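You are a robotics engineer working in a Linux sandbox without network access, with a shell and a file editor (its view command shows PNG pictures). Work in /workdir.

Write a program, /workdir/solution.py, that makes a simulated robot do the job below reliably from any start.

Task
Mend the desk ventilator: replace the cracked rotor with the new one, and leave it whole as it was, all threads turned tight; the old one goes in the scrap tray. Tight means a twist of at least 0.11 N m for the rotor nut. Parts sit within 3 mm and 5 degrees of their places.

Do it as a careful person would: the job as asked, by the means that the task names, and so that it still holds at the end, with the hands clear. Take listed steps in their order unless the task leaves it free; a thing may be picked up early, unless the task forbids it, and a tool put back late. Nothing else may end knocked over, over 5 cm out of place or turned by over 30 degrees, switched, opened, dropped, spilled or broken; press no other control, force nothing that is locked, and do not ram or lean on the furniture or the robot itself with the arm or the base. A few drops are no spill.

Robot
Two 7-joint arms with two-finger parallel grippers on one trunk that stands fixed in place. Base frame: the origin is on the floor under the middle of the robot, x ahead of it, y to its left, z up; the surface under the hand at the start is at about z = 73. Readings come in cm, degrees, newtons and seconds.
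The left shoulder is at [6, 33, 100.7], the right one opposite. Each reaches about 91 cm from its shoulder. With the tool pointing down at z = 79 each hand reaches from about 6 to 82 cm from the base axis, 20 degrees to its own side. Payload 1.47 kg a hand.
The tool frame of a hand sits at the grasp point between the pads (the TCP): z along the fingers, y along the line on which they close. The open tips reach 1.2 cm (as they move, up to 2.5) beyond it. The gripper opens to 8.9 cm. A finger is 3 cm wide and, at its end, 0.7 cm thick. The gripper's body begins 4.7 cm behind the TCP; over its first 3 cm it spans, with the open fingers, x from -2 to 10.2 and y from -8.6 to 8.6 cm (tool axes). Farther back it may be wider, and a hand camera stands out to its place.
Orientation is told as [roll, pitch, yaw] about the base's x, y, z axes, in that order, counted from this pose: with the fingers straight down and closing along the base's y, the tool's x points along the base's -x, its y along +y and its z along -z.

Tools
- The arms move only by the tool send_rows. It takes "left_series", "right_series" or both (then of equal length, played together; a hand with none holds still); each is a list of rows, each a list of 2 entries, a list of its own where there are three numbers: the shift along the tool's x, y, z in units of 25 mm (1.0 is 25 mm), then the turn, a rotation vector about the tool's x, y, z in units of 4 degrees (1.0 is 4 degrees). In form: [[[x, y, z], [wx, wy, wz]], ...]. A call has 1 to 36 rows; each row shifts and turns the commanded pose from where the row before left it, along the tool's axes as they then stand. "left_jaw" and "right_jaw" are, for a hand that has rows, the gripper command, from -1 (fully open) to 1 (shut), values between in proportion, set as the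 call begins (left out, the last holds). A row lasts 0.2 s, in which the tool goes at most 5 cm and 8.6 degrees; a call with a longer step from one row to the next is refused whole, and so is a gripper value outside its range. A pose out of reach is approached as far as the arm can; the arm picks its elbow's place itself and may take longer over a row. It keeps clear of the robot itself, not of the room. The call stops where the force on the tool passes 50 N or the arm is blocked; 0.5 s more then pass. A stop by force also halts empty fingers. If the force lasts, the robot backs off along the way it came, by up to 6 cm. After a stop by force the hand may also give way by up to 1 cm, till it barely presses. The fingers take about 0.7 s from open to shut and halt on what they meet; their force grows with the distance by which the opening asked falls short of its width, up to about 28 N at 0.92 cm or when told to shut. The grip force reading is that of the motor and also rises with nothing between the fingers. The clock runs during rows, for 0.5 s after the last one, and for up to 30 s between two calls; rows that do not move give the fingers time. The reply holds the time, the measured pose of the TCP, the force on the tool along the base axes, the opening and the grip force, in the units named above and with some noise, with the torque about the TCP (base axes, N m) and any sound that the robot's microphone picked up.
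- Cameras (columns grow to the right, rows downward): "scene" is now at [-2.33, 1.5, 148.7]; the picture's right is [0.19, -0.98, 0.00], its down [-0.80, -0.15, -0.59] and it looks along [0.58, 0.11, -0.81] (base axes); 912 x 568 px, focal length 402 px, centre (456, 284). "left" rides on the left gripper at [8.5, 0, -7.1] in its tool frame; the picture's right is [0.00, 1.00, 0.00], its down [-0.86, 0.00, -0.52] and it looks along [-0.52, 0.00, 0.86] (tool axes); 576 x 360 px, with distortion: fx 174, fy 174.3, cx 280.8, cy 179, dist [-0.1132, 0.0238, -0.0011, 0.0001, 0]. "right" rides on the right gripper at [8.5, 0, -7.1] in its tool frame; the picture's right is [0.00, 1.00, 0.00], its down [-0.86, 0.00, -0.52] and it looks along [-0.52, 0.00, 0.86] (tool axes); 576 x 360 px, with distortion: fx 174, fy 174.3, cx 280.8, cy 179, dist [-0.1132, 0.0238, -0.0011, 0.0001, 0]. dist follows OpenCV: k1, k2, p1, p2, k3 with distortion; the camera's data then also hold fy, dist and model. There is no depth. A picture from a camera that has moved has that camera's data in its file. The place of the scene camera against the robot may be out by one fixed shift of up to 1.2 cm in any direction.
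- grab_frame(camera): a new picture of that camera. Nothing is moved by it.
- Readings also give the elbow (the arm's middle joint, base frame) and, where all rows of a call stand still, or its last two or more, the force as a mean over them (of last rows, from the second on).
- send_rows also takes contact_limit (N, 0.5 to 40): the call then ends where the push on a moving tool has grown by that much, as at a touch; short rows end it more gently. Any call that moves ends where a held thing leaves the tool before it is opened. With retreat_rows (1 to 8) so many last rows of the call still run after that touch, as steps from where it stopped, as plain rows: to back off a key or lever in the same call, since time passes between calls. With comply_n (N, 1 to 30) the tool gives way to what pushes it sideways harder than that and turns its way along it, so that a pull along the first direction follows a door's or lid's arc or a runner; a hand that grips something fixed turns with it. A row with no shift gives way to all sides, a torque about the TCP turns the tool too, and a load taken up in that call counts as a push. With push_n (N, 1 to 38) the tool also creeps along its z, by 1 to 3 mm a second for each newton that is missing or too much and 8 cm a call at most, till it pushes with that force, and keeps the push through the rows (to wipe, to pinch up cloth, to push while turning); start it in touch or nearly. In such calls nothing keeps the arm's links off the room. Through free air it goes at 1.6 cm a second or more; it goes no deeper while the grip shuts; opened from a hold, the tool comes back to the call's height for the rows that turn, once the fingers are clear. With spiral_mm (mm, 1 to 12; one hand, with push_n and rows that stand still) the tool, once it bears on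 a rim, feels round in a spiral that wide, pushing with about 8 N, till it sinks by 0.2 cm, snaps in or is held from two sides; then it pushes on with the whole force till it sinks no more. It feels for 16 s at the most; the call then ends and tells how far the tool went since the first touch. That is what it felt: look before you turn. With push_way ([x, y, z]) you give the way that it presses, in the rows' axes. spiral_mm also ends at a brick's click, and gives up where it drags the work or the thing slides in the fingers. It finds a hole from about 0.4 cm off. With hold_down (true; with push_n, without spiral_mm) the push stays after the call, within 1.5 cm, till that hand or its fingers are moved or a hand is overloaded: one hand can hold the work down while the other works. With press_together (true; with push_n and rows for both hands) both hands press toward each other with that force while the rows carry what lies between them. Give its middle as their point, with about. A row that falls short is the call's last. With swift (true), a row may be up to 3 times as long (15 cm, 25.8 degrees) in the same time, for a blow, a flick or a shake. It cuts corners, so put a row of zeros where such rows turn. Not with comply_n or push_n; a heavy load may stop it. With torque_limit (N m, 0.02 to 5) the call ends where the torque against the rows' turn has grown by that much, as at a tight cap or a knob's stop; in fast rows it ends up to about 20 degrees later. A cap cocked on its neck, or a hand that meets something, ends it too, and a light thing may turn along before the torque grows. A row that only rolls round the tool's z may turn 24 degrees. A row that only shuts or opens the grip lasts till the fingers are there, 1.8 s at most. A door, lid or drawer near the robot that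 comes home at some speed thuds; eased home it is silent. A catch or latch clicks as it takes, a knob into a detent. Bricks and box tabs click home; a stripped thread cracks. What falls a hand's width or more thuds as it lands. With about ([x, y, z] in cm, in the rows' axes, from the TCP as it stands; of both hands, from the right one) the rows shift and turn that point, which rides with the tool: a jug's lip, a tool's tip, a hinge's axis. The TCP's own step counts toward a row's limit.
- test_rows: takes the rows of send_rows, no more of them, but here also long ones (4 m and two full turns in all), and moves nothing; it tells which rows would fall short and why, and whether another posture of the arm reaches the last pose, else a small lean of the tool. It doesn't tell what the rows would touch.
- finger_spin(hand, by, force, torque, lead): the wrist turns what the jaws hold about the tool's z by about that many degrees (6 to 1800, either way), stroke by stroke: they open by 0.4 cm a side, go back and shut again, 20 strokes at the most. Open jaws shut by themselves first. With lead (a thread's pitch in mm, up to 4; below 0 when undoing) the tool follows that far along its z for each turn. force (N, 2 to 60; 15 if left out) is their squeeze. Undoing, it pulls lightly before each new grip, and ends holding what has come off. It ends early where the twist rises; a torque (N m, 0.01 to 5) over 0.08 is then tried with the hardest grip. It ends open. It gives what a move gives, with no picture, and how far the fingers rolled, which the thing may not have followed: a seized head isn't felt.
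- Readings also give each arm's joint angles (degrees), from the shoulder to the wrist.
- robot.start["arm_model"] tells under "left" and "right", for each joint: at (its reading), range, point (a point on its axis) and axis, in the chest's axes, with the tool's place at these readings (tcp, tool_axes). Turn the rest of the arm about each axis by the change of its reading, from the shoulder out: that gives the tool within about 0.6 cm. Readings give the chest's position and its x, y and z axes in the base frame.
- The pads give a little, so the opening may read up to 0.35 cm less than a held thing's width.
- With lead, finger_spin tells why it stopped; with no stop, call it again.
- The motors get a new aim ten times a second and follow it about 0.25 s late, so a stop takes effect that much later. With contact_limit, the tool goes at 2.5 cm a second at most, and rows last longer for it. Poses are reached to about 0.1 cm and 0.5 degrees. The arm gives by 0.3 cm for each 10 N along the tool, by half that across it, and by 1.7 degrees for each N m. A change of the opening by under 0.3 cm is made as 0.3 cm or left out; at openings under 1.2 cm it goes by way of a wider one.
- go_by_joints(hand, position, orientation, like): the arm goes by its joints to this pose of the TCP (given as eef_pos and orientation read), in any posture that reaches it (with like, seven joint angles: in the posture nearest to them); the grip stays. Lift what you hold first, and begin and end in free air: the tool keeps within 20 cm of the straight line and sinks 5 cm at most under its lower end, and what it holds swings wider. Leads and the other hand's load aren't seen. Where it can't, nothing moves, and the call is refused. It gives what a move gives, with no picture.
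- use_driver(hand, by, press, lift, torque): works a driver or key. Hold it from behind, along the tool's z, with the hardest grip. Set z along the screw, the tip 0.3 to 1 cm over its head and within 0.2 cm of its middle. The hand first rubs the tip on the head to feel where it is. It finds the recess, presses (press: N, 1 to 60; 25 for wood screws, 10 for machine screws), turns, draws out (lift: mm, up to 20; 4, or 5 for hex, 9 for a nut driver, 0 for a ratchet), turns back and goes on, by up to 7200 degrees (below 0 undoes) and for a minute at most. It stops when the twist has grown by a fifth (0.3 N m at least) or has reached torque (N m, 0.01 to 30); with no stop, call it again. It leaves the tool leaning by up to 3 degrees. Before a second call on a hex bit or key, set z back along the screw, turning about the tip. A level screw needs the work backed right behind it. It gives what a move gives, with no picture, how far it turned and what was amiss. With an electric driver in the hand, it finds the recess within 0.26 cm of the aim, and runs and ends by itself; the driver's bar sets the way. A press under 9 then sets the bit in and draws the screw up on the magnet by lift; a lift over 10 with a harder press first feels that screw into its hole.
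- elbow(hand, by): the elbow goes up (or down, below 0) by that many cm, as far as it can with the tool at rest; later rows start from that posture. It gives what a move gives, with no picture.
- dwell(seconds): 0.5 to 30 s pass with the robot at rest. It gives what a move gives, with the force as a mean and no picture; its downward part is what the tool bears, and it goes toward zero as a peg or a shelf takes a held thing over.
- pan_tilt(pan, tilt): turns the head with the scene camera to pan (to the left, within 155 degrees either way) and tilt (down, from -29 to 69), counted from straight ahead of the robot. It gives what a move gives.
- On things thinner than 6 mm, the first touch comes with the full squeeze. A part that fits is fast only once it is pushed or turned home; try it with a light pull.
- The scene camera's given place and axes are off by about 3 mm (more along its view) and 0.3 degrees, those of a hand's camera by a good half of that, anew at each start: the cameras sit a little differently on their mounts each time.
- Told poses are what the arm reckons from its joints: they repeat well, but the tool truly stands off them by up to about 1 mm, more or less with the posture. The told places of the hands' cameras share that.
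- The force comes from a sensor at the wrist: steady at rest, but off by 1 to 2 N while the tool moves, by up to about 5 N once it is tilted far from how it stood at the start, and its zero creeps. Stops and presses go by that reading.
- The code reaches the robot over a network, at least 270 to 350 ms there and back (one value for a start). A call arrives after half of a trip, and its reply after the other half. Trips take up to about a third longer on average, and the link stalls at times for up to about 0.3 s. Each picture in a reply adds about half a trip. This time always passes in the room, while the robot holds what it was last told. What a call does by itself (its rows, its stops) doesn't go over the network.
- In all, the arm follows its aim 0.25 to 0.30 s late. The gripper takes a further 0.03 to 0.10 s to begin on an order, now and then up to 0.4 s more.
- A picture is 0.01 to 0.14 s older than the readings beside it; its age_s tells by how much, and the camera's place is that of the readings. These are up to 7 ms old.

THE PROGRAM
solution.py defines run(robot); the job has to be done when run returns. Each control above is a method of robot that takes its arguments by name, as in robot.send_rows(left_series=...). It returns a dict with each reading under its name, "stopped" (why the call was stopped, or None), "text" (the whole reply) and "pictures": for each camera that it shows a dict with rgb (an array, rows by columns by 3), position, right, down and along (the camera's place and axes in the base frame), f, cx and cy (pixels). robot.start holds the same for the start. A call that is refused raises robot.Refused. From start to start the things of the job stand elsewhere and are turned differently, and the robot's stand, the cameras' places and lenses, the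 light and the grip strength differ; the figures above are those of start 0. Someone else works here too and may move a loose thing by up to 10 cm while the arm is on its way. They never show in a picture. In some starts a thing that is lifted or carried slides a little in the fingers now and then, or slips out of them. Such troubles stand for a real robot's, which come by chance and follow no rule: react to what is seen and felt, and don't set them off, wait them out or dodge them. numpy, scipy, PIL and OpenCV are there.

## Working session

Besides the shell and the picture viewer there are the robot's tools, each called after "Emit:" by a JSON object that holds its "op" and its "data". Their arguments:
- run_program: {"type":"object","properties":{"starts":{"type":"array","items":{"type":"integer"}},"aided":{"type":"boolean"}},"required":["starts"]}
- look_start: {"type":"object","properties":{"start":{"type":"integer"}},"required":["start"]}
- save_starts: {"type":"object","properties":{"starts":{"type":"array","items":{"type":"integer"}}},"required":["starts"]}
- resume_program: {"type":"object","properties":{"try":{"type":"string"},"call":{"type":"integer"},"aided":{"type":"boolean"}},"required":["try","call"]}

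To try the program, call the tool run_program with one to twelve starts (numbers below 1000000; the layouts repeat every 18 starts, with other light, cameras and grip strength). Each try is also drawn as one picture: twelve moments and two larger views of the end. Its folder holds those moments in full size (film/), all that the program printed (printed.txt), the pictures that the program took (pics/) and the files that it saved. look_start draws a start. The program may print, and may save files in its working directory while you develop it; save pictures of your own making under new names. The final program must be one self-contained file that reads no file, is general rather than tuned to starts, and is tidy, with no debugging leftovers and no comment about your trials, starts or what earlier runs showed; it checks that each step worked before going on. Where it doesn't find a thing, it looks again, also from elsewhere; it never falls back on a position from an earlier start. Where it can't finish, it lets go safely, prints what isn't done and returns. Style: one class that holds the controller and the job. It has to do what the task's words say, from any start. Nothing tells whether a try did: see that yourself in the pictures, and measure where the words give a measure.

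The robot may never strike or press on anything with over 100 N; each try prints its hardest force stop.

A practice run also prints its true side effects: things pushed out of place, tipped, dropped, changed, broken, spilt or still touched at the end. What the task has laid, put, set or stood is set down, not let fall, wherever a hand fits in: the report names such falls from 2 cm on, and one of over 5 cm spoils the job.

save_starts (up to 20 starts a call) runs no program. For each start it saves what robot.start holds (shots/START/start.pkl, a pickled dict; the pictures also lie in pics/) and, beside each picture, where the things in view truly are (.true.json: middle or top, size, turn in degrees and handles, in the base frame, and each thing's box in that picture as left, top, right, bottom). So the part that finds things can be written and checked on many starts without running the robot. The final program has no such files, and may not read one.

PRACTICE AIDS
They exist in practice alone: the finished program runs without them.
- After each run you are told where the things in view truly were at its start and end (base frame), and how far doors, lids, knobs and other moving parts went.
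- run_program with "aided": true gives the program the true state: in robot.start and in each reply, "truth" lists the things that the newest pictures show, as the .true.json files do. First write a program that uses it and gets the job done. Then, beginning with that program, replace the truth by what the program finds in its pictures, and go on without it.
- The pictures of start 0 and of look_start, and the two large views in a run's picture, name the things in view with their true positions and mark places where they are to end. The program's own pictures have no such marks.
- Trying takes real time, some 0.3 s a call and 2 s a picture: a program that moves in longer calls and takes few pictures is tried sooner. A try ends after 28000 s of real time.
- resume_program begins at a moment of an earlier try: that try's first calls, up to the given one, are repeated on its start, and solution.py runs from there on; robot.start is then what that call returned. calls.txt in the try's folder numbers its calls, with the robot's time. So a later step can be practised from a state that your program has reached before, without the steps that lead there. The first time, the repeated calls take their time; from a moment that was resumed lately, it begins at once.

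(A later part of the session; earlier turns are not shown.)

```bash
cd /workdir && sed -n 420,800p dev/main.py
```

```text
            find = self.find_loose(sought, leans)
            upright = find.top[2] > 0.5
            sought, leans = part._replace(hand="right") if part.shape and not upright else part, [0]
            if not upright:
                (self.move_tumbled if part.shape else self.turn_over)(sought, find)
            elif find.lean or find.foot > TABLE or find.hand != part.hand:
                self.fetch(self.with_lean(self.any_way_up(part), find.lean), find)
            else:
                return find.place
        raise RuntimeError(f"the {part.name} cannot be stood up")

    def fetch(self, part, find):
        """Park a part that lies in an awkward place; a small one goes straight to a spot chosen beforehand."""
        self.rest(OTHER[find.hand])
        goal = (self.free_place(find.hand, part), find.yaw) if part.shape else ()
        self.collect(part, find)
        self.park(find.hand, *goal)

    def collect(self, part, find):
        """Take a part, coming along the tool's axis."""
        hand, yaw, lean, place, foot, _ = find
        place = self.aside(part, place, yaw, lean)
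        entry = np.append(place, foot + part.grip) - ENTRY * self.axes(yaw, lean)[:, 2]
        self.travel(hand, entry[:2], yaw, lean)
        self.approach(hand, np.minimum(entry, (*entry[:2], CARRY + 2)))
        self.grip(hand, part, place, foot)
        self.take(hand, part, guided=0.8)

    def move_tumbled(self, part, find):
        """The left hand passes a tumbled part on; the right one, which has room to lean, stands it up."""
        hand = find.hand
        wanted = find.yaw if abs(find.top[2]) > 0.5 else self.bearing_of(-find.top)
        find = find._replace(yaw=self.stance(part, find.place, [hand], [0], wanted)[1])
        if hand == "left":
            self.fetch(self.any_way_up(part), find)
            return
        place = self.free_place(hand, part, room=11.0)
        across = self.toward_shoulder(hand, place) - 80
        self.collect(self.any_way_up(part), find)
        self.travel(hand, place, across + 180 * (self.between(find.yaw, wanted) > 90))
        self.set_down(hand, place, TABLE)
        for _ in range(3):
            find = self.inspect(part, place, hand, across, self.look_down(part, place, hand, across))
            if find is None or find.top[2] > 0.5:
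                break
            askew = 0 if find.top[2] < -0.5 else (self.bearing_of(-find.top) - across + 180) % 360 - 180
            if abs(askew) > 25:
                break
            place = find.place
            self.tip(hand, part, place, across + askew)
        self.rest(hand)

    def tip(self, hand, part, place, yaw):
        """Grip a part leaning one way and set it down leaning the other: it settles on its next face."""
        part = self.with_lean(self.any_way_up(part), TIP_LEANS[0])
        before, after = (place - 2.0 * self.axes(yaw, lean)[:2, 2] for lean in TIP_LEANS)
        self.travel(hand, before, yaw, TIP_LEANS[0])
        self.grip(hand, part, before, TABLE)
        self.held[hand] = part
        self.shift(hand, 2.5, step=1.0)
        self.move(hand, (*after, self.pose(hand)[0][2]), self.axes(yaw, TIP_LEANS[1]))
        self.set_down(hand, after, TABLE)
        self.rise(hand)

    def turn_over(self, part, find):
        """Pass a wide part that lies upside down to the other hand, fingers to fingers, and park it."""
        giver, taker, side = find.hand, OTHER[find.hand], SIDE[find.hand]
        aside, sag, pinched = (RING_RADIUS, RING_SAG, GUARD_RING) if part == GUARD else (0, 0, part)
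        self.swing(taker, -90 * side)
        self.travel(giver, find.place - (aside, 0), 90 * side)
        self.grip(giver, pinched, find.place - (aside, 0), TABLE)
        self.take(giver, pinched)
        self.rest(giver)
        self.move(giver, HANDOVER + (0, 4 * side, 0), self.axes((90 + sag) * side, 90))
        point = self.pose(giver)[0] + (aside, -side * (pinched.grip + 1.35), 0)
        self.aim[taker] = self.axes(-90 * side, 90)
        self.move(taker, point - (0, side * ENTRY, 0), self.aim[taker])
        self.grip(taker, part, point[:2], point[2] - part.grip)
        self.held[taker] = part
        self.release(giver)
        self.back_off(giver, ENTRY)
        self.rest(giver)
        self.rest(taker)
        self.park(taker)

    def lay_flat(self, part, guess):
        """Park a wide part if it leans against the ventilator; return its place."""
        self.rest("right")
        yaw = self.bearing_of(guess - self.centre) % 360
        stations = guess + [(10, -8), (10, -1)] @ self.heading(np.array([yaw, yaw + 90]))
        mark = self.triangulate(part, guess, TABLE + 6.0, stations, yaw, lean=15)
        if mark is None or mark[2] < TABLE + part.mark + 2.0:
            return guess
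        yaw = self.bearing_of(mark[:2] - self.centre) % 360
        steepness = min((mark[2] - TABLE) / np.hypot(part.radius, part.mark), 0.995)
        lean = np.degrees(np.arcsin(steepness) - np.arctan2(part.mark, part.radius))
        point = mark - (part.grip - part.mark) * self.axes(yaw, lean)[:, 2]
        self.fetch(part, Find("left", yaw, lean, point[:2], point[2] - part.grip))
        return self.places[part.name]

    def bare_shaft(self):
        """Park whichever rotor is on the shaft; return whether there was one."""
        self.survey()
        for rotor in filter(self.on_shaft, (OLD_ROTOR, NEW_ROTOR)):
            self.grip("left", rotor, self.centre, rotor.seat)
            self.take("left", rotor, guided=4.5)
            self.park("left")
            return True
        return False

    @staticmethod
    def any_way_up(part):
        return part._replace(width=2.6, play=1.1, grip=2.9) if part.shape else part

    @staticmethod
    def with_lean(part, lean):
        """A part as a leaning tool holds it: higher up, by as much as the fingers' lowest corner dips."""
        dip = FINGERTIP * (np.cos(np.radians(lean)) - 1) + 1.5 * abs(np.sin(np.radians(lean)))
        return part._replace(grip=part.grip + dip, lean=0 if part.shape else lean)

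    # ---------------------------------------------------------------- looking

    def picture(self, camera):
        picture = dict(self.robot.grab_frame(camera=camera)["pictures"][camera])
        if camera in SIDE:
            picture["position"] = picture["position"] + self.pose(camera)[1] @ self.camera_shift[camera]
        picture["rgb"] = self.balanced(np.float32(picture["rgb"]))
        return picture

    def scene(self, pan=5, tilt=52):
        if self.head != (pan, tilt):
            self.call("pan_tilt", pan=pan, tilt=tilt)
            self.head = pan, tilt
        return self.picture("scene")

    def draw_chart(self, picture, part, unseen_is_bare):
        """Chart how far each spot lies within table that is bare but for this part."""
        grid = self.grid(*WORKSPACE)
        rgb = self.plan(picture, grid, TABLE)
        own = self.mask(rgb, part.colour) & (np.linalg.norm(grid - self.places[part.name], axis=-1) < 4.5)
        bare = self.mask(rgb, "table") | ndimage.binary_dilation(own)
        bare = ndimage.binary_closing(np.where(rgb.any(axis=-1), bare, unseen_is_bare))
        self.chart = (ndimage.distance_transform_edt(bare) - ndimage.distance_transform_edt(~bare)) * WORKSPACE[2]

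    def room(self, places):
        middle, half, cell = WORKSPACE
        return ndimage.map_coordinates(self.chart, np.moveaxis(places - middle + half, -1, 0) / cell, order=1)

    def look_around(self):
        """Pictures of the table from ever more viewpoints."""
        yield self.scene()
        for hand in SIDE:
            self.rest(hand)
        for pan in (30, -25, 5):
            yield self.scene(pan)
        middle = WORKSPACE[0] if self.centre is None else self.centre
        for hand, aside in (("left", (6, 16)), ("right", (4, -14)), ("left", (-19, 0)), ("right", (-19, -32))):
            self.rest(OTHER[hand])
            self.travel(hand, np.add(middle, aside), YAW[hand])
            yield self.picture(hand)

    def measure(self, hand, guess, height, yaw, see):
        """Hover over a feature until `see` finds it right under the tool; return its place."""
        self.travel(hand, guess, yaw, stay_low=height + STANDOFF > CARRY - 2.0)
        self.jaw(hand, 6.0)
        for _ in range(4):
            self.approach(hand, (*guess, height + STANDOFF))
            self.view = self.picture(hand)
            place = see(self.view, guess)
            if place is None or np.linalg.norm(place - guess) < 0.6:
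                return place
            if np.linalg.norm(place - guess) > 3.0:
                self.travel(hand, place, yaw)
            guess = place
        return None

    def calibrate(self, hand, guess, height, see):
        """Sight one feature from opposite yaws to learn how far the camera is off its told place."""
        places, frames = [], []
        for yaw in (90 * SIDE[hand], YAW[hand]):
            places.append(self.measure(hand, guess, height, yaw, see))
            frames.append(self.pose(hand)[1][:2, :2])
        if any(place is None for place in places):
            raise RuntimeError(f"the {hand} camera does not see the ventilator")
        shift = np.linalg.solve(frames[0] - frames[1], places[1] - places[0])
        if np.linalg.norm(shift) > 1.0:
            raise RuntimeError(f"the two views of the {hand} camera disagree")
        self.camera_shift[hand][:2] += shift

    def survey(self):
        """Measure where the ventilator stands and how it is turned."""
        for aside in ((0, 0), (-7, 0), (0, 7)):
            centre = self.measure("left", self.centre + aside, RIM_HEIGHT, YAW["left"], self.see_rim)
            if centre is not None:
                self.centre, self.bearing = centre, self.see_lug(self.view, centre)
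                return
        raise RuntimeError("the ventilator's rim is not in sight")

    def on_shaft(self, part):
        """Whether the picture of the latest survey shows this part on the ventilator's axis."""
        return self.see_part(self.view, self.centre, part, part.seat, 0.6 + part.radius / 5) is not None

    def sight(self, hand, part, guess, foot, yaw, within):
        see = partial(self.see_handle, part=part, foot=foot, within=within)
        return self.measure(hand, guess, foot + part.mark, yaw, see)

    def look_from(self, hand, station, yaw, lean, gap):
        """A picture from carrying height; a station too near the shoulder is moved ahead."""
        ahead, aside = station - WRIST * self.axes(yaw, lean)[:2, 2] - SHOULDER[hand]
        least = np.sqrt(max(0.0, (REACH[hand][0] + 1.5) ** 2 - aside ** 2))
        self.travel(hand, station + (max(0.0, least - ahead), 0), yaw, lean)
        self.jaw(hand, gap)
        return self.picture(hand)

    def look_down(self, part, place, hand, yaw, lean=0):
        """A picture of a part on the table from high above it."""
        aside = ENTRY * np.sin(np.radians(lean)) if lean else CAMERA_ASIDE - part.radius / 2 * (not part.shape)
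        station = place + aside * self.heading(yaw)
        station[1] = min(station[1], max(place[1], self.centre[1] + WALL - 12.0))
        self.rest(OTHER[hand])
        return self.look_from(hand, station, yaw, lean, gap=6.0)

    def examine(self, part, guess, leans):
        """Tell how a part seen on the table lies and how it is best reached; None if it is not there."""
        self.chart = None
        for _ in range(3):
            hand, yaw, lean = self.stance(part, guess, SIDE, leans)
            overhead = self.look_down(part, guess, hand, yaw, lean)
            place = self.see_handle(overhead, guess, part, TABLE, within=12.0)
            if place is None:
                return None
            if np.linalg.norm(place - guess) < 2.0:
                break
            guess = place
        self.places[part.name] = place
        if part.shape:
            self.draw_chart(overhead, part, unseen_is_bare=True)
            _, yaw, lean = self.stance(part, place, [hand], leans)
        return Find(hand, yaw, lean, place) if lean else self.inspect(part, place, hand, yaw, overhead)

    def inspect(self, part, guess, hand, yaw, overhead):
        """Hover close over a part and tell how it lies; None if it is not there."""
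        place = self.sight(hand, part, guess, TABLE, yaw, within=12.0)
        if place is None:
            return None
        if not (part.shape or part.name in self.slipped):
            return Find(hand, yaw, 0, place)
        see = self.see_lie if part.shape else self.see_face
        return Find(hand, yaw, 0, *see((overhead, self.view), place, part))

    def find_loose(self, part, leans):
        """Look for a part all over the table, and then on the ventilator."""
        for picture in self.look_around():
            seen = self.see_part(picture, self.places.get(part.name, self.centre), part, TABLE, within=45.0)
            if seen is None:
                continue
            if self.among_blades(picture, seen, part):
                self.put_aside(NEW_ROTOR)
            if not part.shape and np.linalg.norm(seen - self.centre) < RIM_RADIUS + part.radius + 2.0:
                seen = self.lay_flat(part, seen)
            find = self.examine(part, seen, leans)
            if find:
                return find
        self.rest("right")
        mark = self.triangulate(part, self.centre, part.seat, self.centre + [(0, 0), (-6, 0)], YAW["left"])
        sunk = mark is None or mark[2] < NUT.seat - 0.7
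        if sunk and part.seat <= NUT.seat and part.name in self.slipped and self.bare_shaft():
            return self.find_loose(part, leans)
        if mark is None or np.linalg.norm(mark[:2] - self.centre) > 13.0:
            raise RuntimeError(f"the {part.name} is nowhere to be seen")
        self.places[part.name] = mark[:2]
        hand = min(SIDE, key=lambda hand: self.strain(hand, mark[:2]) + 0.5 * (hand != part.hand))
        along_radius = 90 + (SIDE[hand] * self.bearing_of(mark[:2] - self.centre) - 90) % 180
        return Find(hand, SIDE[hand] * along_radius, 0, mark[:2], mark[2] - part.mark)

    def triangulate(self, part, guess, foot, stations, yaw, lean=0.0):
        """Where a part's sighted feature is, from pictures taken with the left tool at two stations."""
        pictures = [self.look_from("left", station, yaw, lean, gap=8.8) for station in stations]
        return self.see_mark(pictures, guess, part, foot)

    def find_tray(self):
        """Return the tray's place and whether the old rotor lies in it."""
        for picture in self.look_around():
            seen = self.see_tray(picture, self.centre + (5, 15), within=35.0)
            if seen is not None:
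                self.rest("right")
                tray, holds_rotor = self.look_into_tray(seen)
                if tray is not None:
                    return tray, holds_rotor
        raise RuntimeError("the scrap tray is nowhere to be seen")

    def look_into_tray(self, guess):
        lean, yaw = self.lean_for(guess), self.toward_shoulder("left", guess)
        self.travel("left", guess + (2 + 14 * np.sin(np.radians(lean))) * self.heading(yaw), yaw, lean)
        picture = self.picture("left")
        tray = self.see_tray(picture, guess, within=11.0)
        return tray, tray is not None and self.see_part(picture, tray, OLD_ROTOR, TRAY_FLOOR, 2.5) is not None

    def free_place(self, hand, part, room=6.0):
        """The free spot of table nearest to where this part is best kept."""
        if self.pose(hand)[0][0] < self.centre[0] - 8.0:
            self.rest(hand)     # from there the arm would hide the table
        self.draw_chart(self.scene(), part, unseen_is_bare=False)
        grid = self.grid(*WORKSPACE)
        liked = self.centre + PARKING.get(part.name, PARKING[part.hand])
        lack = (np.maximum(0, max(room, part.radius + 2.5) - self.chart)
                + np.maximum(0, 20.5 + part.radius / 4 - np.linalg.norm(grid - self.centre, axis=-1))
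                + np.maximum(0, grid[..., 1] - self.centre[1] - 28)
                + np.maximum(self.strain(hand, grid, 2.5), self.strain(part.hand, grid, 2.5)))
        cost = 20 * lack + np.linalg.norm((grid - liked) * (2.5, 1), axis=-1)
        return grid[np.unravel_index(cost.argmin(), cost.shape)]

    # ---------------------------------------------------------------- pictures

    @staticmethod
    def balanced(rgb):
        """Balance the colours on the table: the common hue that is a step greener than another common one, grey."""
        light = np.log(cv2.blur(rgb, (5, 5)) + 8)
        hues, bins = light[..., ::2] - light[..., 1:2], np.arange(-1.0, 1.0, 0.02)
        counts = ndimage.gaussian_filter(np.histogram2d(*hues.reshape(-1, 2).T, bins)[0], 2)
        pairs = counts[:-9, :-9] * counts[9:, 9:]
        off = hues - bins[list(np.unravel_index(pairs.argmax(), pairs.shape))]
        table = (abs(off.mean(axis=-1)) < 0.09) & (np.ptp(off, axis=-1) < 0.3)
        return rgb * np.float32([60, 75, 60]) / np.median(rgb[table], axis=0)

    @staticmethod
    def grid(middle, half, cell):
        steps = np.arange(-half, half + cell / 2, cell)
        return np.stack(np.meshgrid(steps, steps, indexing="ij"), axis=-1) + middle

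    @staticmethod
    def plan(picture, grid, height):
        """The picture's colours at these places of a level plane; black where it shows none."""
        rays = np.dstack([grid, np.full(grid.shape[:2], height)]) - picture["position"]
        depth = np.maximum(rays @ picture["along"], 1.0)
        x, y = rays @ picture["right"] / depth, rays @ picture["down"] / depth
        k1, k2, p1, p2, k3 = picture.get("dist", np.zeros(5))
        r2 = x * x + y * y
        radial = 1 + r2 * (k1 + r2 * (k2 + r2 * k3))
        u = (x * radial + 2 * p1 * x * y + p2 * (r2 + 2 * x * x)) * picture["f"] + picture["cx"]
        v = (y * radial + 2 * p2 * x * y + p1 * (r2 + 2 * y * y)) * picture.get("fy", picture["f"]) + picture["cy"]
        return cv2.remap(picture["rgb"], np.float32(u), np.float32(v), cv2.INTER_LINEAR)

    @staticmethod
    def apparent(picture, points, height):
        """Where the lines of sight to these points cross a level plane."""
        rays = points - picture["position"]
        return (picture["position"] + rays * (height - picture["position"][2]) / rays[..., 2:])[..., :2]

    @staticmethod
    def mask(rgb, colour):
        rgb = cv2.blur(rgb, (3, 3))
        red, green, blue = np.moveaxis(np.log(rgb + 8), -1, 0)
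        greenness = green - (red + blue) / 2
        if colour == "table":
            return (greenness > 0.1) & (abs(red - blue) < 0.35) & (green > red)
        if colour == "teal":
            under_glare = (rgb[..., 1:].min(axis=-1) - rgb[..., 0] > 24) & (blue - green < 0.1)
            return ((green - red > 0.55) & (blue - red > 0.35) & (blue - green < 0.2)) | under_glare
        if colour == "red":
            return red - green > 0.5
        if colour == "blue":
            return (blue - red > 0.4) & (blue - green > 0.25)
        if colour == "brown":
            return (red - blue > 0.22) & (red - green > -0.08) & (red - green < 0.25)
        return (greenness < 0.1) & (rgb.min(axis=-1) < 80) & (rgb.max(axis=-1) > 0)

    def see_part(self, picture, guess, part, foot, within):
        """The middle of the patch nearest to the guess that has the part's colour and size."""
        cell, height = max(0.05, within / 200), foot + part.mark
        grid = self.grid(guess, within + part.radius + 2.0, cell)
        coloured = np.float32(self.mask(self.plan(picture, grid, height), part.colour))
        smoothed = cv2.GaussianBlur(coloured, (0, 0), part.radius / 30 / cell) > 0.5
        labels, _ = ndimage.label(ndimage.binary_fill_holes(smoothed))
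        areas = np.bincount(labels.ravel()) * cell ** 2
        twin = LOOKALIKE.get(part.name)
        found = []
        for label in np.flatnonzero((areas > 0.4 * part.area) & (areas < 2.2 * part.area)):
            patch = grid[labels == label]
            place = patch.mean(axis=0)
            extent = np.linalg.norm(patch - place, axis=1).max()
```

```bash
cd /workdir && sed -n 800,1160p dev/main.py
```

```text
            extent = np.linalg.norm(patch - place, axis=1).max()
            if np.linalg.norm(place - guess) > within or extent > 1.4 * part.radius + 1.5:
                continue
            if twin and np.linalg.norm(place - self.places.get(twin.name, np.inf)) < twin.mark + 1.75:
                continue
            if foot != TABLE or self.lies_on_table(picture, np.append(place, height), part):
                found.append(place)
        return min(found, key=lambda place: np.linalg.norm(place - guess), default=None)

    def lies_on_table(self, picture, point, part):
        """Tell a loose part from things of its colour on the ventilator, on cans and on leaflets."""
        if np.linalg.norm(self.apparent(picture, point, RIM_HEIGHT) - self.centre) < 12.5:
            return False
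        radii = part.radius + np.arange(1.2, 2.4, 0.2)
        rings = point[:2] + radii[:, None, None] * self.heading(np.arange(0, 360, 4))
        bare = self.mask(self.plan(picture, rings, point[2]), "table").mean()
        return bare > (0.45 if part.shape else 0.25) or self.among_blades(picture, point[:2], part)

    def among_blades(self, picture, place, part):
        """Whether a small part has come to lie within the sweep of the loose new rotor."""
        reach = NEW_ROTOR.radius + 2.5
        return bool(part.shape) and self.see_part(picture, place, NEW_ROTOR, TABLE, reach) is not None

    def see_handle(self, picture, guess, part, foot, within):
        """Where a part is gripped: the middle of its patch, or the bore in a rotor's hub."""
        place = self.see_part(picture, guess, part, foot, within)
        if place is None or "rotor" not in part.name:
            return place
        bore, contrast = self.see_bore(picture, place, foot + part.mark, within=2.2, ring=0.8)
        return bore if contrast > 0.3 else None

    def see_bore(self, picture, guess, height, within, ring):
        """The dot near the guess that differs most from a ring round it, and by how much it is darker."""
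        grid = self.grid(guess, within, 0.05)
        around = np.concatenate([[[0, 0]], ring * self.heading(np.arange(0, 360, 45))])
        light = [ndimage.gaussian_filter(np.log(self.plan(picture, grid + aside, height).max(axis=-1) + 8), 3)
                 for aside in around]
        contrast = np.min(light[1:], axis=0) - light[0]
        return grid[np.unravel_index(contrast.argmax(), contrast.shape)], contrast.max()

    def see_mark(self, pictures, guess, part, foot):
        """Where the lines of sight to a part from two pictures meet."""
        places = [self.see_handle(picture, guess, part, foot, within=12.0) for picture in pictures]
        if any(place is None for place in places):
            return None
        eyes = np.array([picture["position"] for picture in pictures])
        ways = np.column_stack([places, [foot + part.mark] * 2]) - eyes
        lengths = np.linalg.lstsq(ways.T * [1, -1], eyes[1] - eyes[0], rcond=None)[0]
        first, second = eyes + lengths[:, None] * ways
        return (first + second) / 2 if np.linalg.norm(first - second) < 1.0 else None

    def see_face(self, pictures, place, part):
        """A wide part's place, foot and top: upside down, a guard's knob is low and a rotor's blades are high."""
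        mark = self.see_mark(pictures, place, part, TABLE)
        raised = 0.0 if mark is None else mark[2] - part.mark - TABLE
        if raised > 1.0:
            return mark[:2], TABLE + raised, UP
        if raised < -1.5:
            return mark[:2], TABLE, DOWN
        if part.name == NEW_ROTOR.name:
            eye = pictures[1]["position"]
            blades = self.see_part(pictures[1], place, part, TABLE, within=4.0)
            spread = np.linalg.norm(place - eye[:2]) / np.linalg.norm(blades - eye[:2])
            if (eye[2] - TABLE - part.mark) * (spread - 1) < 1.2:
                return place, TABLE, DOWN
        return place, TABLE, UP

    def see_lie(self, pictures, place, part):
        """A small part's place, foot and top: the way of lying that suits all pictures best."""
        lies = [(0, 0), (180, 0)] + [(part.tilt, way) for way in range(0, 360, 10)]
        turns = Rotation.from_euler("yz", lies, degrees=True).as_matrix()
        scores = np.zeros(len(lies))
        for picture in pictures:
            patch = self.see_part(picture, place, part, TABLE, within=1.5)
            if patch is not None:
                fits, middles = zip(*self.match_outlines(picture, patch, part, turns))
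                scores += fits
        best = scores.argmax()
        return middles[best] if best else place, TABLE, turns[best][:, 2]

    def match_outlines(self, picture, patch, part, turns):
        """For each turn of a part, how well its outline and its bore suit the patch, and where it then lies."""
        height, half, cell = TABLE + part.mark, 3.0, 0.05
        grid = self.grid(patch, half, cell)
        seen = ndimage.binary_fill_holes(self.mask(self.plan(picture, grid, height), part.colour))
        circle = self.heading(np.arange(0, 360, 15))
        drums = np.array([[(*(radius * way), level - 1.0) for way in circle for level in (bottom, top)]
                          for bottom, top, radius in part.shape])

        def outline(points):
            drawn = np.zeros(seen.shape, np.uint8)
            for drum in (self.apparent(picture, points, height) - patch + half) / cell:
                cv2.fillConvexPoly(drawn, cv2.convexHull(np.int32(drum[:, ::-1].round())), 1)
            return drawn > 0

        for turn in turns:
            points, top = drums @ turn.T, turn[:, 2]
            middle = np.append(patch, TABLE - points[..., 2].min())
            middle[:2] += patch - grid[outline(points + middle)].mean(axis=0)
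            drawn = outline(points + middle)
            fit = (drawn & seen).sum() / (drawn | seen).sum()
            mouth = middle - top
            sight = picture["position"] - mouth
            if sight @ top < -0.3 * np.linalg.norm(sight):
                contrast = self.see_bore(picture, mouth[:2], mouth[2], within=0.4, ring=0.5)[1]
                fit += 0.06 if contrast > 0.15 else -0.06
            yield fit, middle[:2]

    def see_rim(self, picture, guess):
        """The middle of the ventilator's rim, from its outer edge on the camera's side."""
        ways = self.heading(self.bearing_of(-picture["down"]) + np.arange(-110, 111, 2))
        middles = self.grid(guess, 11.0, 0.25).reshape(-1, 1, 2)
        inner, outer = (self.plan(picture, middles + (RIM_RADIUS + beyond) * ways[::2], RIM_HEIGHT).min(axis=-1)
                        for beyond in (-0.2, 0.35))
        step = np.mean(np.clip(np.log((inner + 8) / (outer + 8)), -0.6, 0.6) * (outer > 0), axis=1)
        middle = middles[step.argmax(), 0]
        radii = RIM_RADIUS + np.arange(-0.8, 0.8, 0.02)
        for _ in range(2):
            white = self.plan(picture, middle + radii[:, None, None] * ways, RIM_HEIGHT).min(axis=-1)
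            slope = ndimage.gaussian_filter(white, (6, 0.7), order=(1, 0), mode="nearest")
            edge = radii[20:-20][slope[20:-20].argmin(axis=0)]
            fit = least_squares(lambda circle: ways @ circle[:2] + circle[2] - edge, [0, 0, RIM_RADIUS],
                                loss="cauchy", f_scale=0.05)
            middle = middle + fit.x[:2]
        return middle if step.max() > 0.2 and np.mean(abs(fit.fun) < 0.1) > 0.4 else None

    def see_lug(self, picture, centre):
        """The bearing of the left lug, bare or with its clip on: it is redder than the table behind it."""
        angles, radii = np.arange(45, 135, 0.2), np.arange(10.5, 11.6, 0.1)
        light = np.log(self.plan(picture, centre + radii[:, None, None] * self.heading(angles), RIM_HEIGHT) + 8)
        level = np.median(light[..., 0] - 0.7 * light[..., 1], axis=0)
        labels, count = ndimage.label(level > np.percentile(level, 35) + 0.15)
        spans = [angles[labels == label] for label in range(1, count + 1)]
        bearings = [span.mean() for span in spans if 11 < np.ptp(span) < 22]
        if not bearings and self.bearing is None:
            raise RuntimeError("the ventilator's lug is not in sight")
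        return min(bearings, key=lambda bearing: abs(bearing - (self.bearing or 90)), default=self.bearing)

    def see_tray(self, picture, guess, within):
        """The middle of the best match to a dark square of the tray's size."""
        cell, margin = 0.2, 16.0
        grid = self.grid(guess, within + margin, cell)
        dark = np.float32(self.mask(self.plan(picture, grid, TRAY_RIM), "dark"))
        offsets = self.grid((0, 0), margin, cell)
        best = np.full(2, -1.0)
        for angle in range(0, 90, 5):
            beyond = abs(offsets @ self.heading(np.array([angle, angle + 90])).T).max(axis=-1) - TRAY_WIDTH / 2
            inside, around = beyond < 0, (beyond >= 0) & (beyond < 2.0)
            pattern = np.float32(inside / inside.sum() - around / around.sum())
            best = np.maximum(cv2.matchTemplate(dark, pattern, cv2.TM_CCORR), best if angle else -1)
        peak = np.array(np.unravel_index(best.argmax(), best.shape))
        return guess - within + peak * cell if best.max() > 0.5 else None

    # ---------------------------------------------------------------- geometry

    def peg(self, hand):
        return self.centre + SIDE[hand] * PEG_RADIUS * self.heading(self.bearing) + self.peg_shift[hand]

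    @staticmethod
    def heading(angle):
        return np.stack([np.cos(np.radians(angle)), np.sin(np.radians(angle))], axis=-1)

    @staticmethod
    def bearing_of(way):
        return np.degrees(np.arctan2(way[1], way[0]))

    @staticmethod
    def between(first, second):
        return abs((first - second + 180) % 360 - 180)

    def toward_shoulder(self, hand, place):
        """The yaw at which the wrist joint is centred over a place."""
        return SIDE[hand] * (SIDE[hand] * self.bearing_of(np.subtract(SHOULDER[hand], place[:2])) % 360)

    @staticmethod
    def strain(hand, places, margin=0.0):
        """By how much places are too near or far for an arm, too far across, or too close to the other hand."""
        reach, apart = (np.linalg.norm(places - spot[:2], axis=-1) for spot in (SHOULDER[hand], REST[OTHER[hand]]))
        excess = REACH[hand][0] - reach, reach - REACH[hand][1], -SIDE[hand] * places[..., 1] - 22.0, 18.0 - apart
        return np.maximum(0, np.max(excess, axis=0) + margin)

    @staticmethod
    def lean_for(place):
        """How far the left tool has to lean to reach a place."""
        beyond = np.linalg.norm(place - SHOULDER["left"]) - 68.0
        return np.degrees(np.arcsin(np.clip(beyond / WRIST, 0, 0.58)))

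    def aside(self, part, place, yaw, lean):
        """Where a leaning tool stands to have a small part between its fingertips."""
        return place + bool(part.shape) * np.sign(lean) * self.heading(yaw)

    def stance(self, part, place, hands, leans, wanted=None):
        """The hand, yaw and lean that reach a part on the table with ease and keep off everything else."""
        def cost(choice):
            hand, yaw, lean = choice
            axes = self.axes(yaw, lean)
            point = np.append(self.aside(part, place, yaw, lean), TABLE + part.grip)
            swept = point + (HAND - np.linspace(0, ENTRY, 8)[:, None, None] * UP) @ axes.T
            spots, heights = swept[..., :2], swept[..., 2] - TABLE
            off_lugs = np.min([np.linalg.norm(spots - self.peg(side), axis=-1) for side in SIDE], axis=0)
            off_axis = np.minimum(np.linalg.norm(spots - self.centre, axis=-1), off_lugs + RIM_RADIUS - LUG_RADIUS)
            lack = 3 * max(0.0, np.max(np.interp(heights, *OUTLINE) + 1.5 - off_axis))
            wrist, leftmost, wall = point[:2] - WRIST * axes[:2, 2], spots[..., 1].max(), self.centre[1] + WALL
            lack += max(0.0, leftmost - max(wall - 15.0, place[1] + 7.0))
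            lack += 10 * max(0.0, max(leftmost + 1.0, wrist[1] + 9.0) - wall)
            lack += self.strain(hand, wrist)
            if part.shape and self.chart is not None:
                weights = np.interp(heights[0], (3.0, 6.0, 13.0), (2.0, 0.12, 0.0))
                lack += np.clip(0.3 - self.room(spots[0]), 0.0, 2.0) @ weights
            lack += sum(abs(np.prod(np.diag(axes.T @ missed))) ** 10 for spot, missed in self.misses
                        if np.linalg.norm(spot - point) < ENTRY)
            usual = SIDE[hand] * min(abs(YAW[hand]), abs(self.toward_shoulder(hand, place)) + 120)
            askew = self.between(yaw, usual if wanted is None else wanted)
            return lack + abs(lean) / 20 + askew / 200 + 0.5 * (hand != part.hand)
        return min(((hand, SIDE[hand] * yaw, lean) for hand in hands for lean in leans for yaw in range(0, 331, 15)
                    if abs(yaw - abs(self.toward_shoulder(hand, place))) < 160), key=cost)

    @classmethod
    def axes(cls, yaw, lean=0.0, toward=None):
        """The tool's axes, pointing down, with the wrist leaning toward a bearing (the yaw's own)."""
        hinge = np.append(cls.heading((yaw if toward is None else toward) + 90), 0)
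        turn = Rotation.from_rotvec(np.radians(lean) * hinge) * Rotation.from_euler("z", yaw, degrees=True)
        return turn.as_matrix() * [-1, 1, -1]

    def pose(self, hand):
        turn = Rotation.from_euler("xyz", self.state[hand + "_orientation"], degrees=True)
        return np.array(self.state[hand + "_eef_pos"], float), turn.as_matrix() * [-1, 1, -1]

    # ---------------------------------------------------------------- moving

    def call(self, control, **arguments):
        self.state = getattr(self.robot, control)(**arguments)
        for hand in filter(self.held.get, SIDE):
            self.check_grip(hand, self.held[hand])

    def send(self, hand, rows, **options):
        self.call("send_rows", **{hand + "_series": rows}, **options)

    def jaw(self, hand, gap):
        if abs(self.state[hand + "_finger_gap"] - gap) > 0.3:
            self.send(hand, [STILL], **{hand + "_jaw": 1 - gap / 4.44})

    def move(self, hand, point, axes=None, step=2.5, **options):
        """Go straight to a pose; only a move with a contact limit may be stopped short."""
        start, frame = self.pose(hand)
        way = np.subtract(point, start)
        turn = Rotation.from_matrix(frame.T @ (frame if axes is None else axes)).as_rotvec()
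        count = int(min(36, max(1, np.ceil(np.linalg.norm(way) / step), np.ceil(np.linalg.norm(turn) / 0.11))))
        rows = [[(way @ frame @ Rotation.from_rotvec(turn * i / count).as_matrix() / count / 2.5).tolist(),
                 (np.degrees(turn) / count / 4).tolist()] for i in range(count)]
        self.send(hand, rows, **options)
        if self.state["stopped"] and "contact_limit" not in options:
            self.yaw[hand] = None
            raise RuntimeError(self.state["stopped"])

    def shift(self, hand, up, step):
        self.move(hand, self.pose(hand)[0] + [0, 0, up], step=step)

    def back_off(self, hand, distance):
        point, axes = self.pose(hand)
        self.move(hand, point - distance * axes[:, 2], step=1.0)

    def approach(self, hand, point):
        """Go to a point near the work, ready to stop at a touch."""
        if np.linalg.norm(self.pose(hand)[0] - point) > 0.25:
            self.move(hand, point, self.aim[hand], step=0.5, contact_limit=8)
            if self.state["stopped"]:
                raise RuntimeError(f"the {hand} hand met something on its way")

    def settle(self, hand, point):
        """Approach a point and take out what is left of the error."""
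        self.approach(hand, point)
        for _ in range(2):
            error = np.subtract(point, self.pose(hand)[0])
            if np.linalg.norm(error) > 1.0:
                raise RuntimeError(f"the {hand} hand does not reach its place")
            if np.linalg.norm(error[:2]) < 0.06:
                break
            self.move(hand, point - 0.3 * error)

    def touch(self, hand, lowest):
        self.move(hand, (*self.pose(hand)[0][:2], lowest), step=0.2, contact_limit=2.5)
        if not self.state["stopped"]:
            raise RuntimeError("nothing was felt under the hand")

    def carrying_height(self, hand, place):
        """A small part is kept low on a way that runs well in front of the ventilator."""
        part, (point, axes) = self.held[hand], self.pose(hand)
        farthest = max(point[0], place[0]) + WRIST * np.linalg.norm(axes[:2, 2])
        return LOW_CARRY if part and part.shape and farthest < self.centre[0] - 16.5 else CARRY

    def rise(self, hand, height=CARRY):
        """Go up to a carrying height: first out from under the ventilator's rim, or in from the table's edge."""
        if self.pressing[hand] and not self.held[hand]:
            self.release(hand)
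        self.ease(hand)
        part, (point, axes) = self.held[hand], self.pose(hand)
        if point[2] < RIM_HEIGHT - 2.5:
            out = point[:2] - self.centre
            reach = max(ENTRY * np.linalg.norm(axes[:2, 2]), part.radius if part else 0)
            lack = (PEG_RADIUS + LUG_RADIUS + reach) / np.linalg.norm(out) - 1
            if lack > 0:
                self.move(hand, point + np.append(lack * out, 4.0), step=1.0)
        elif part and part.shape and height > point[2] + 1.0 and point[0] < self.centre[0] - 24.0:
            self.move(hand, (self.centre[0] - 22.0, *point[1:]), step=2.0)
        up = height - self.pose(hand)[0][2]
        if up > 1.0:
            self.shift(hand, up, step=2.0)

    def travel(self, hand, place, yaw, lean=0.0, stay_low=False):
        """Go over a place at carrying height; a wide turn of the wrist is made at the resting place."""
        if self.yaw[hand] is None or abs(yaw - self.yaw[hand]) > 50:
            self.rest(hand)
            self.swing(hand, yaw)
        self.yaw[hand], self.aim[hand] = yaw, self.axes(yaw, lean)
        height = self.carrying_height(hand, place)
        if np.linalg.norm(self.pose(hand)[0][:2] - place) > 1.0:
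            self.rise(hand, height)
        elif stay_low:
            return
        self.move(hand, (*place, np.clip(self.pose(hand)[0][2], height, height + 2)), self.aim[hand])

    def at_rest(self, hand):
        return np.linalg.norm(self.pose(hand)[0] - REST[hand]) < 1.0

    def rest(self, hand):
        """Go to the resting place; by the joints if the posture is unknown or the elbow would swing out."""
        if not self.at_rest(hand):
            self.rise(hand)
            shoulder_turn, _, arm_twist = self.state[hand + "_joint angles"][:3]
            if self.yaw[hand] is not None and max(shoulder_turn, abs(arm_twist)) < 50:
                self.move(hand, REST[hand], self.axes(self.yaw[hand]))
                return
            self.yaw[hand] = None
            try:
                self.swing(hand, YAW[hand])
            except self.robot.Refused:
                self.move(hand, REST[hand], self.axes(self.bearing_of(self.pose(hand)[1][:, 1]) - 90))
                self.swing(hand, YAW[hand])

    def swing(self, hand, yaw):
        """Take up a yaw at the resting place, with the elbow up and the wrist well within its range."""
        if yaw != self.yaw[hand] or not self.at_rest(hand):
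            middle = abs(self.toward_shoulder(hand, REST[hand]))
            self.call("go_by_joints", hand=hand, position=list(REST[hand]),
                      orientation=[0, 0, (yaw + 180) % 360 - 180],
                      like=[180 - middle, -16, 0, 122, 0, 75, SIDE[hand] * yaw - middle])
            self.yaw[hand] = yaw


def run(robot):
    VentilatorMender(robot).run()
```

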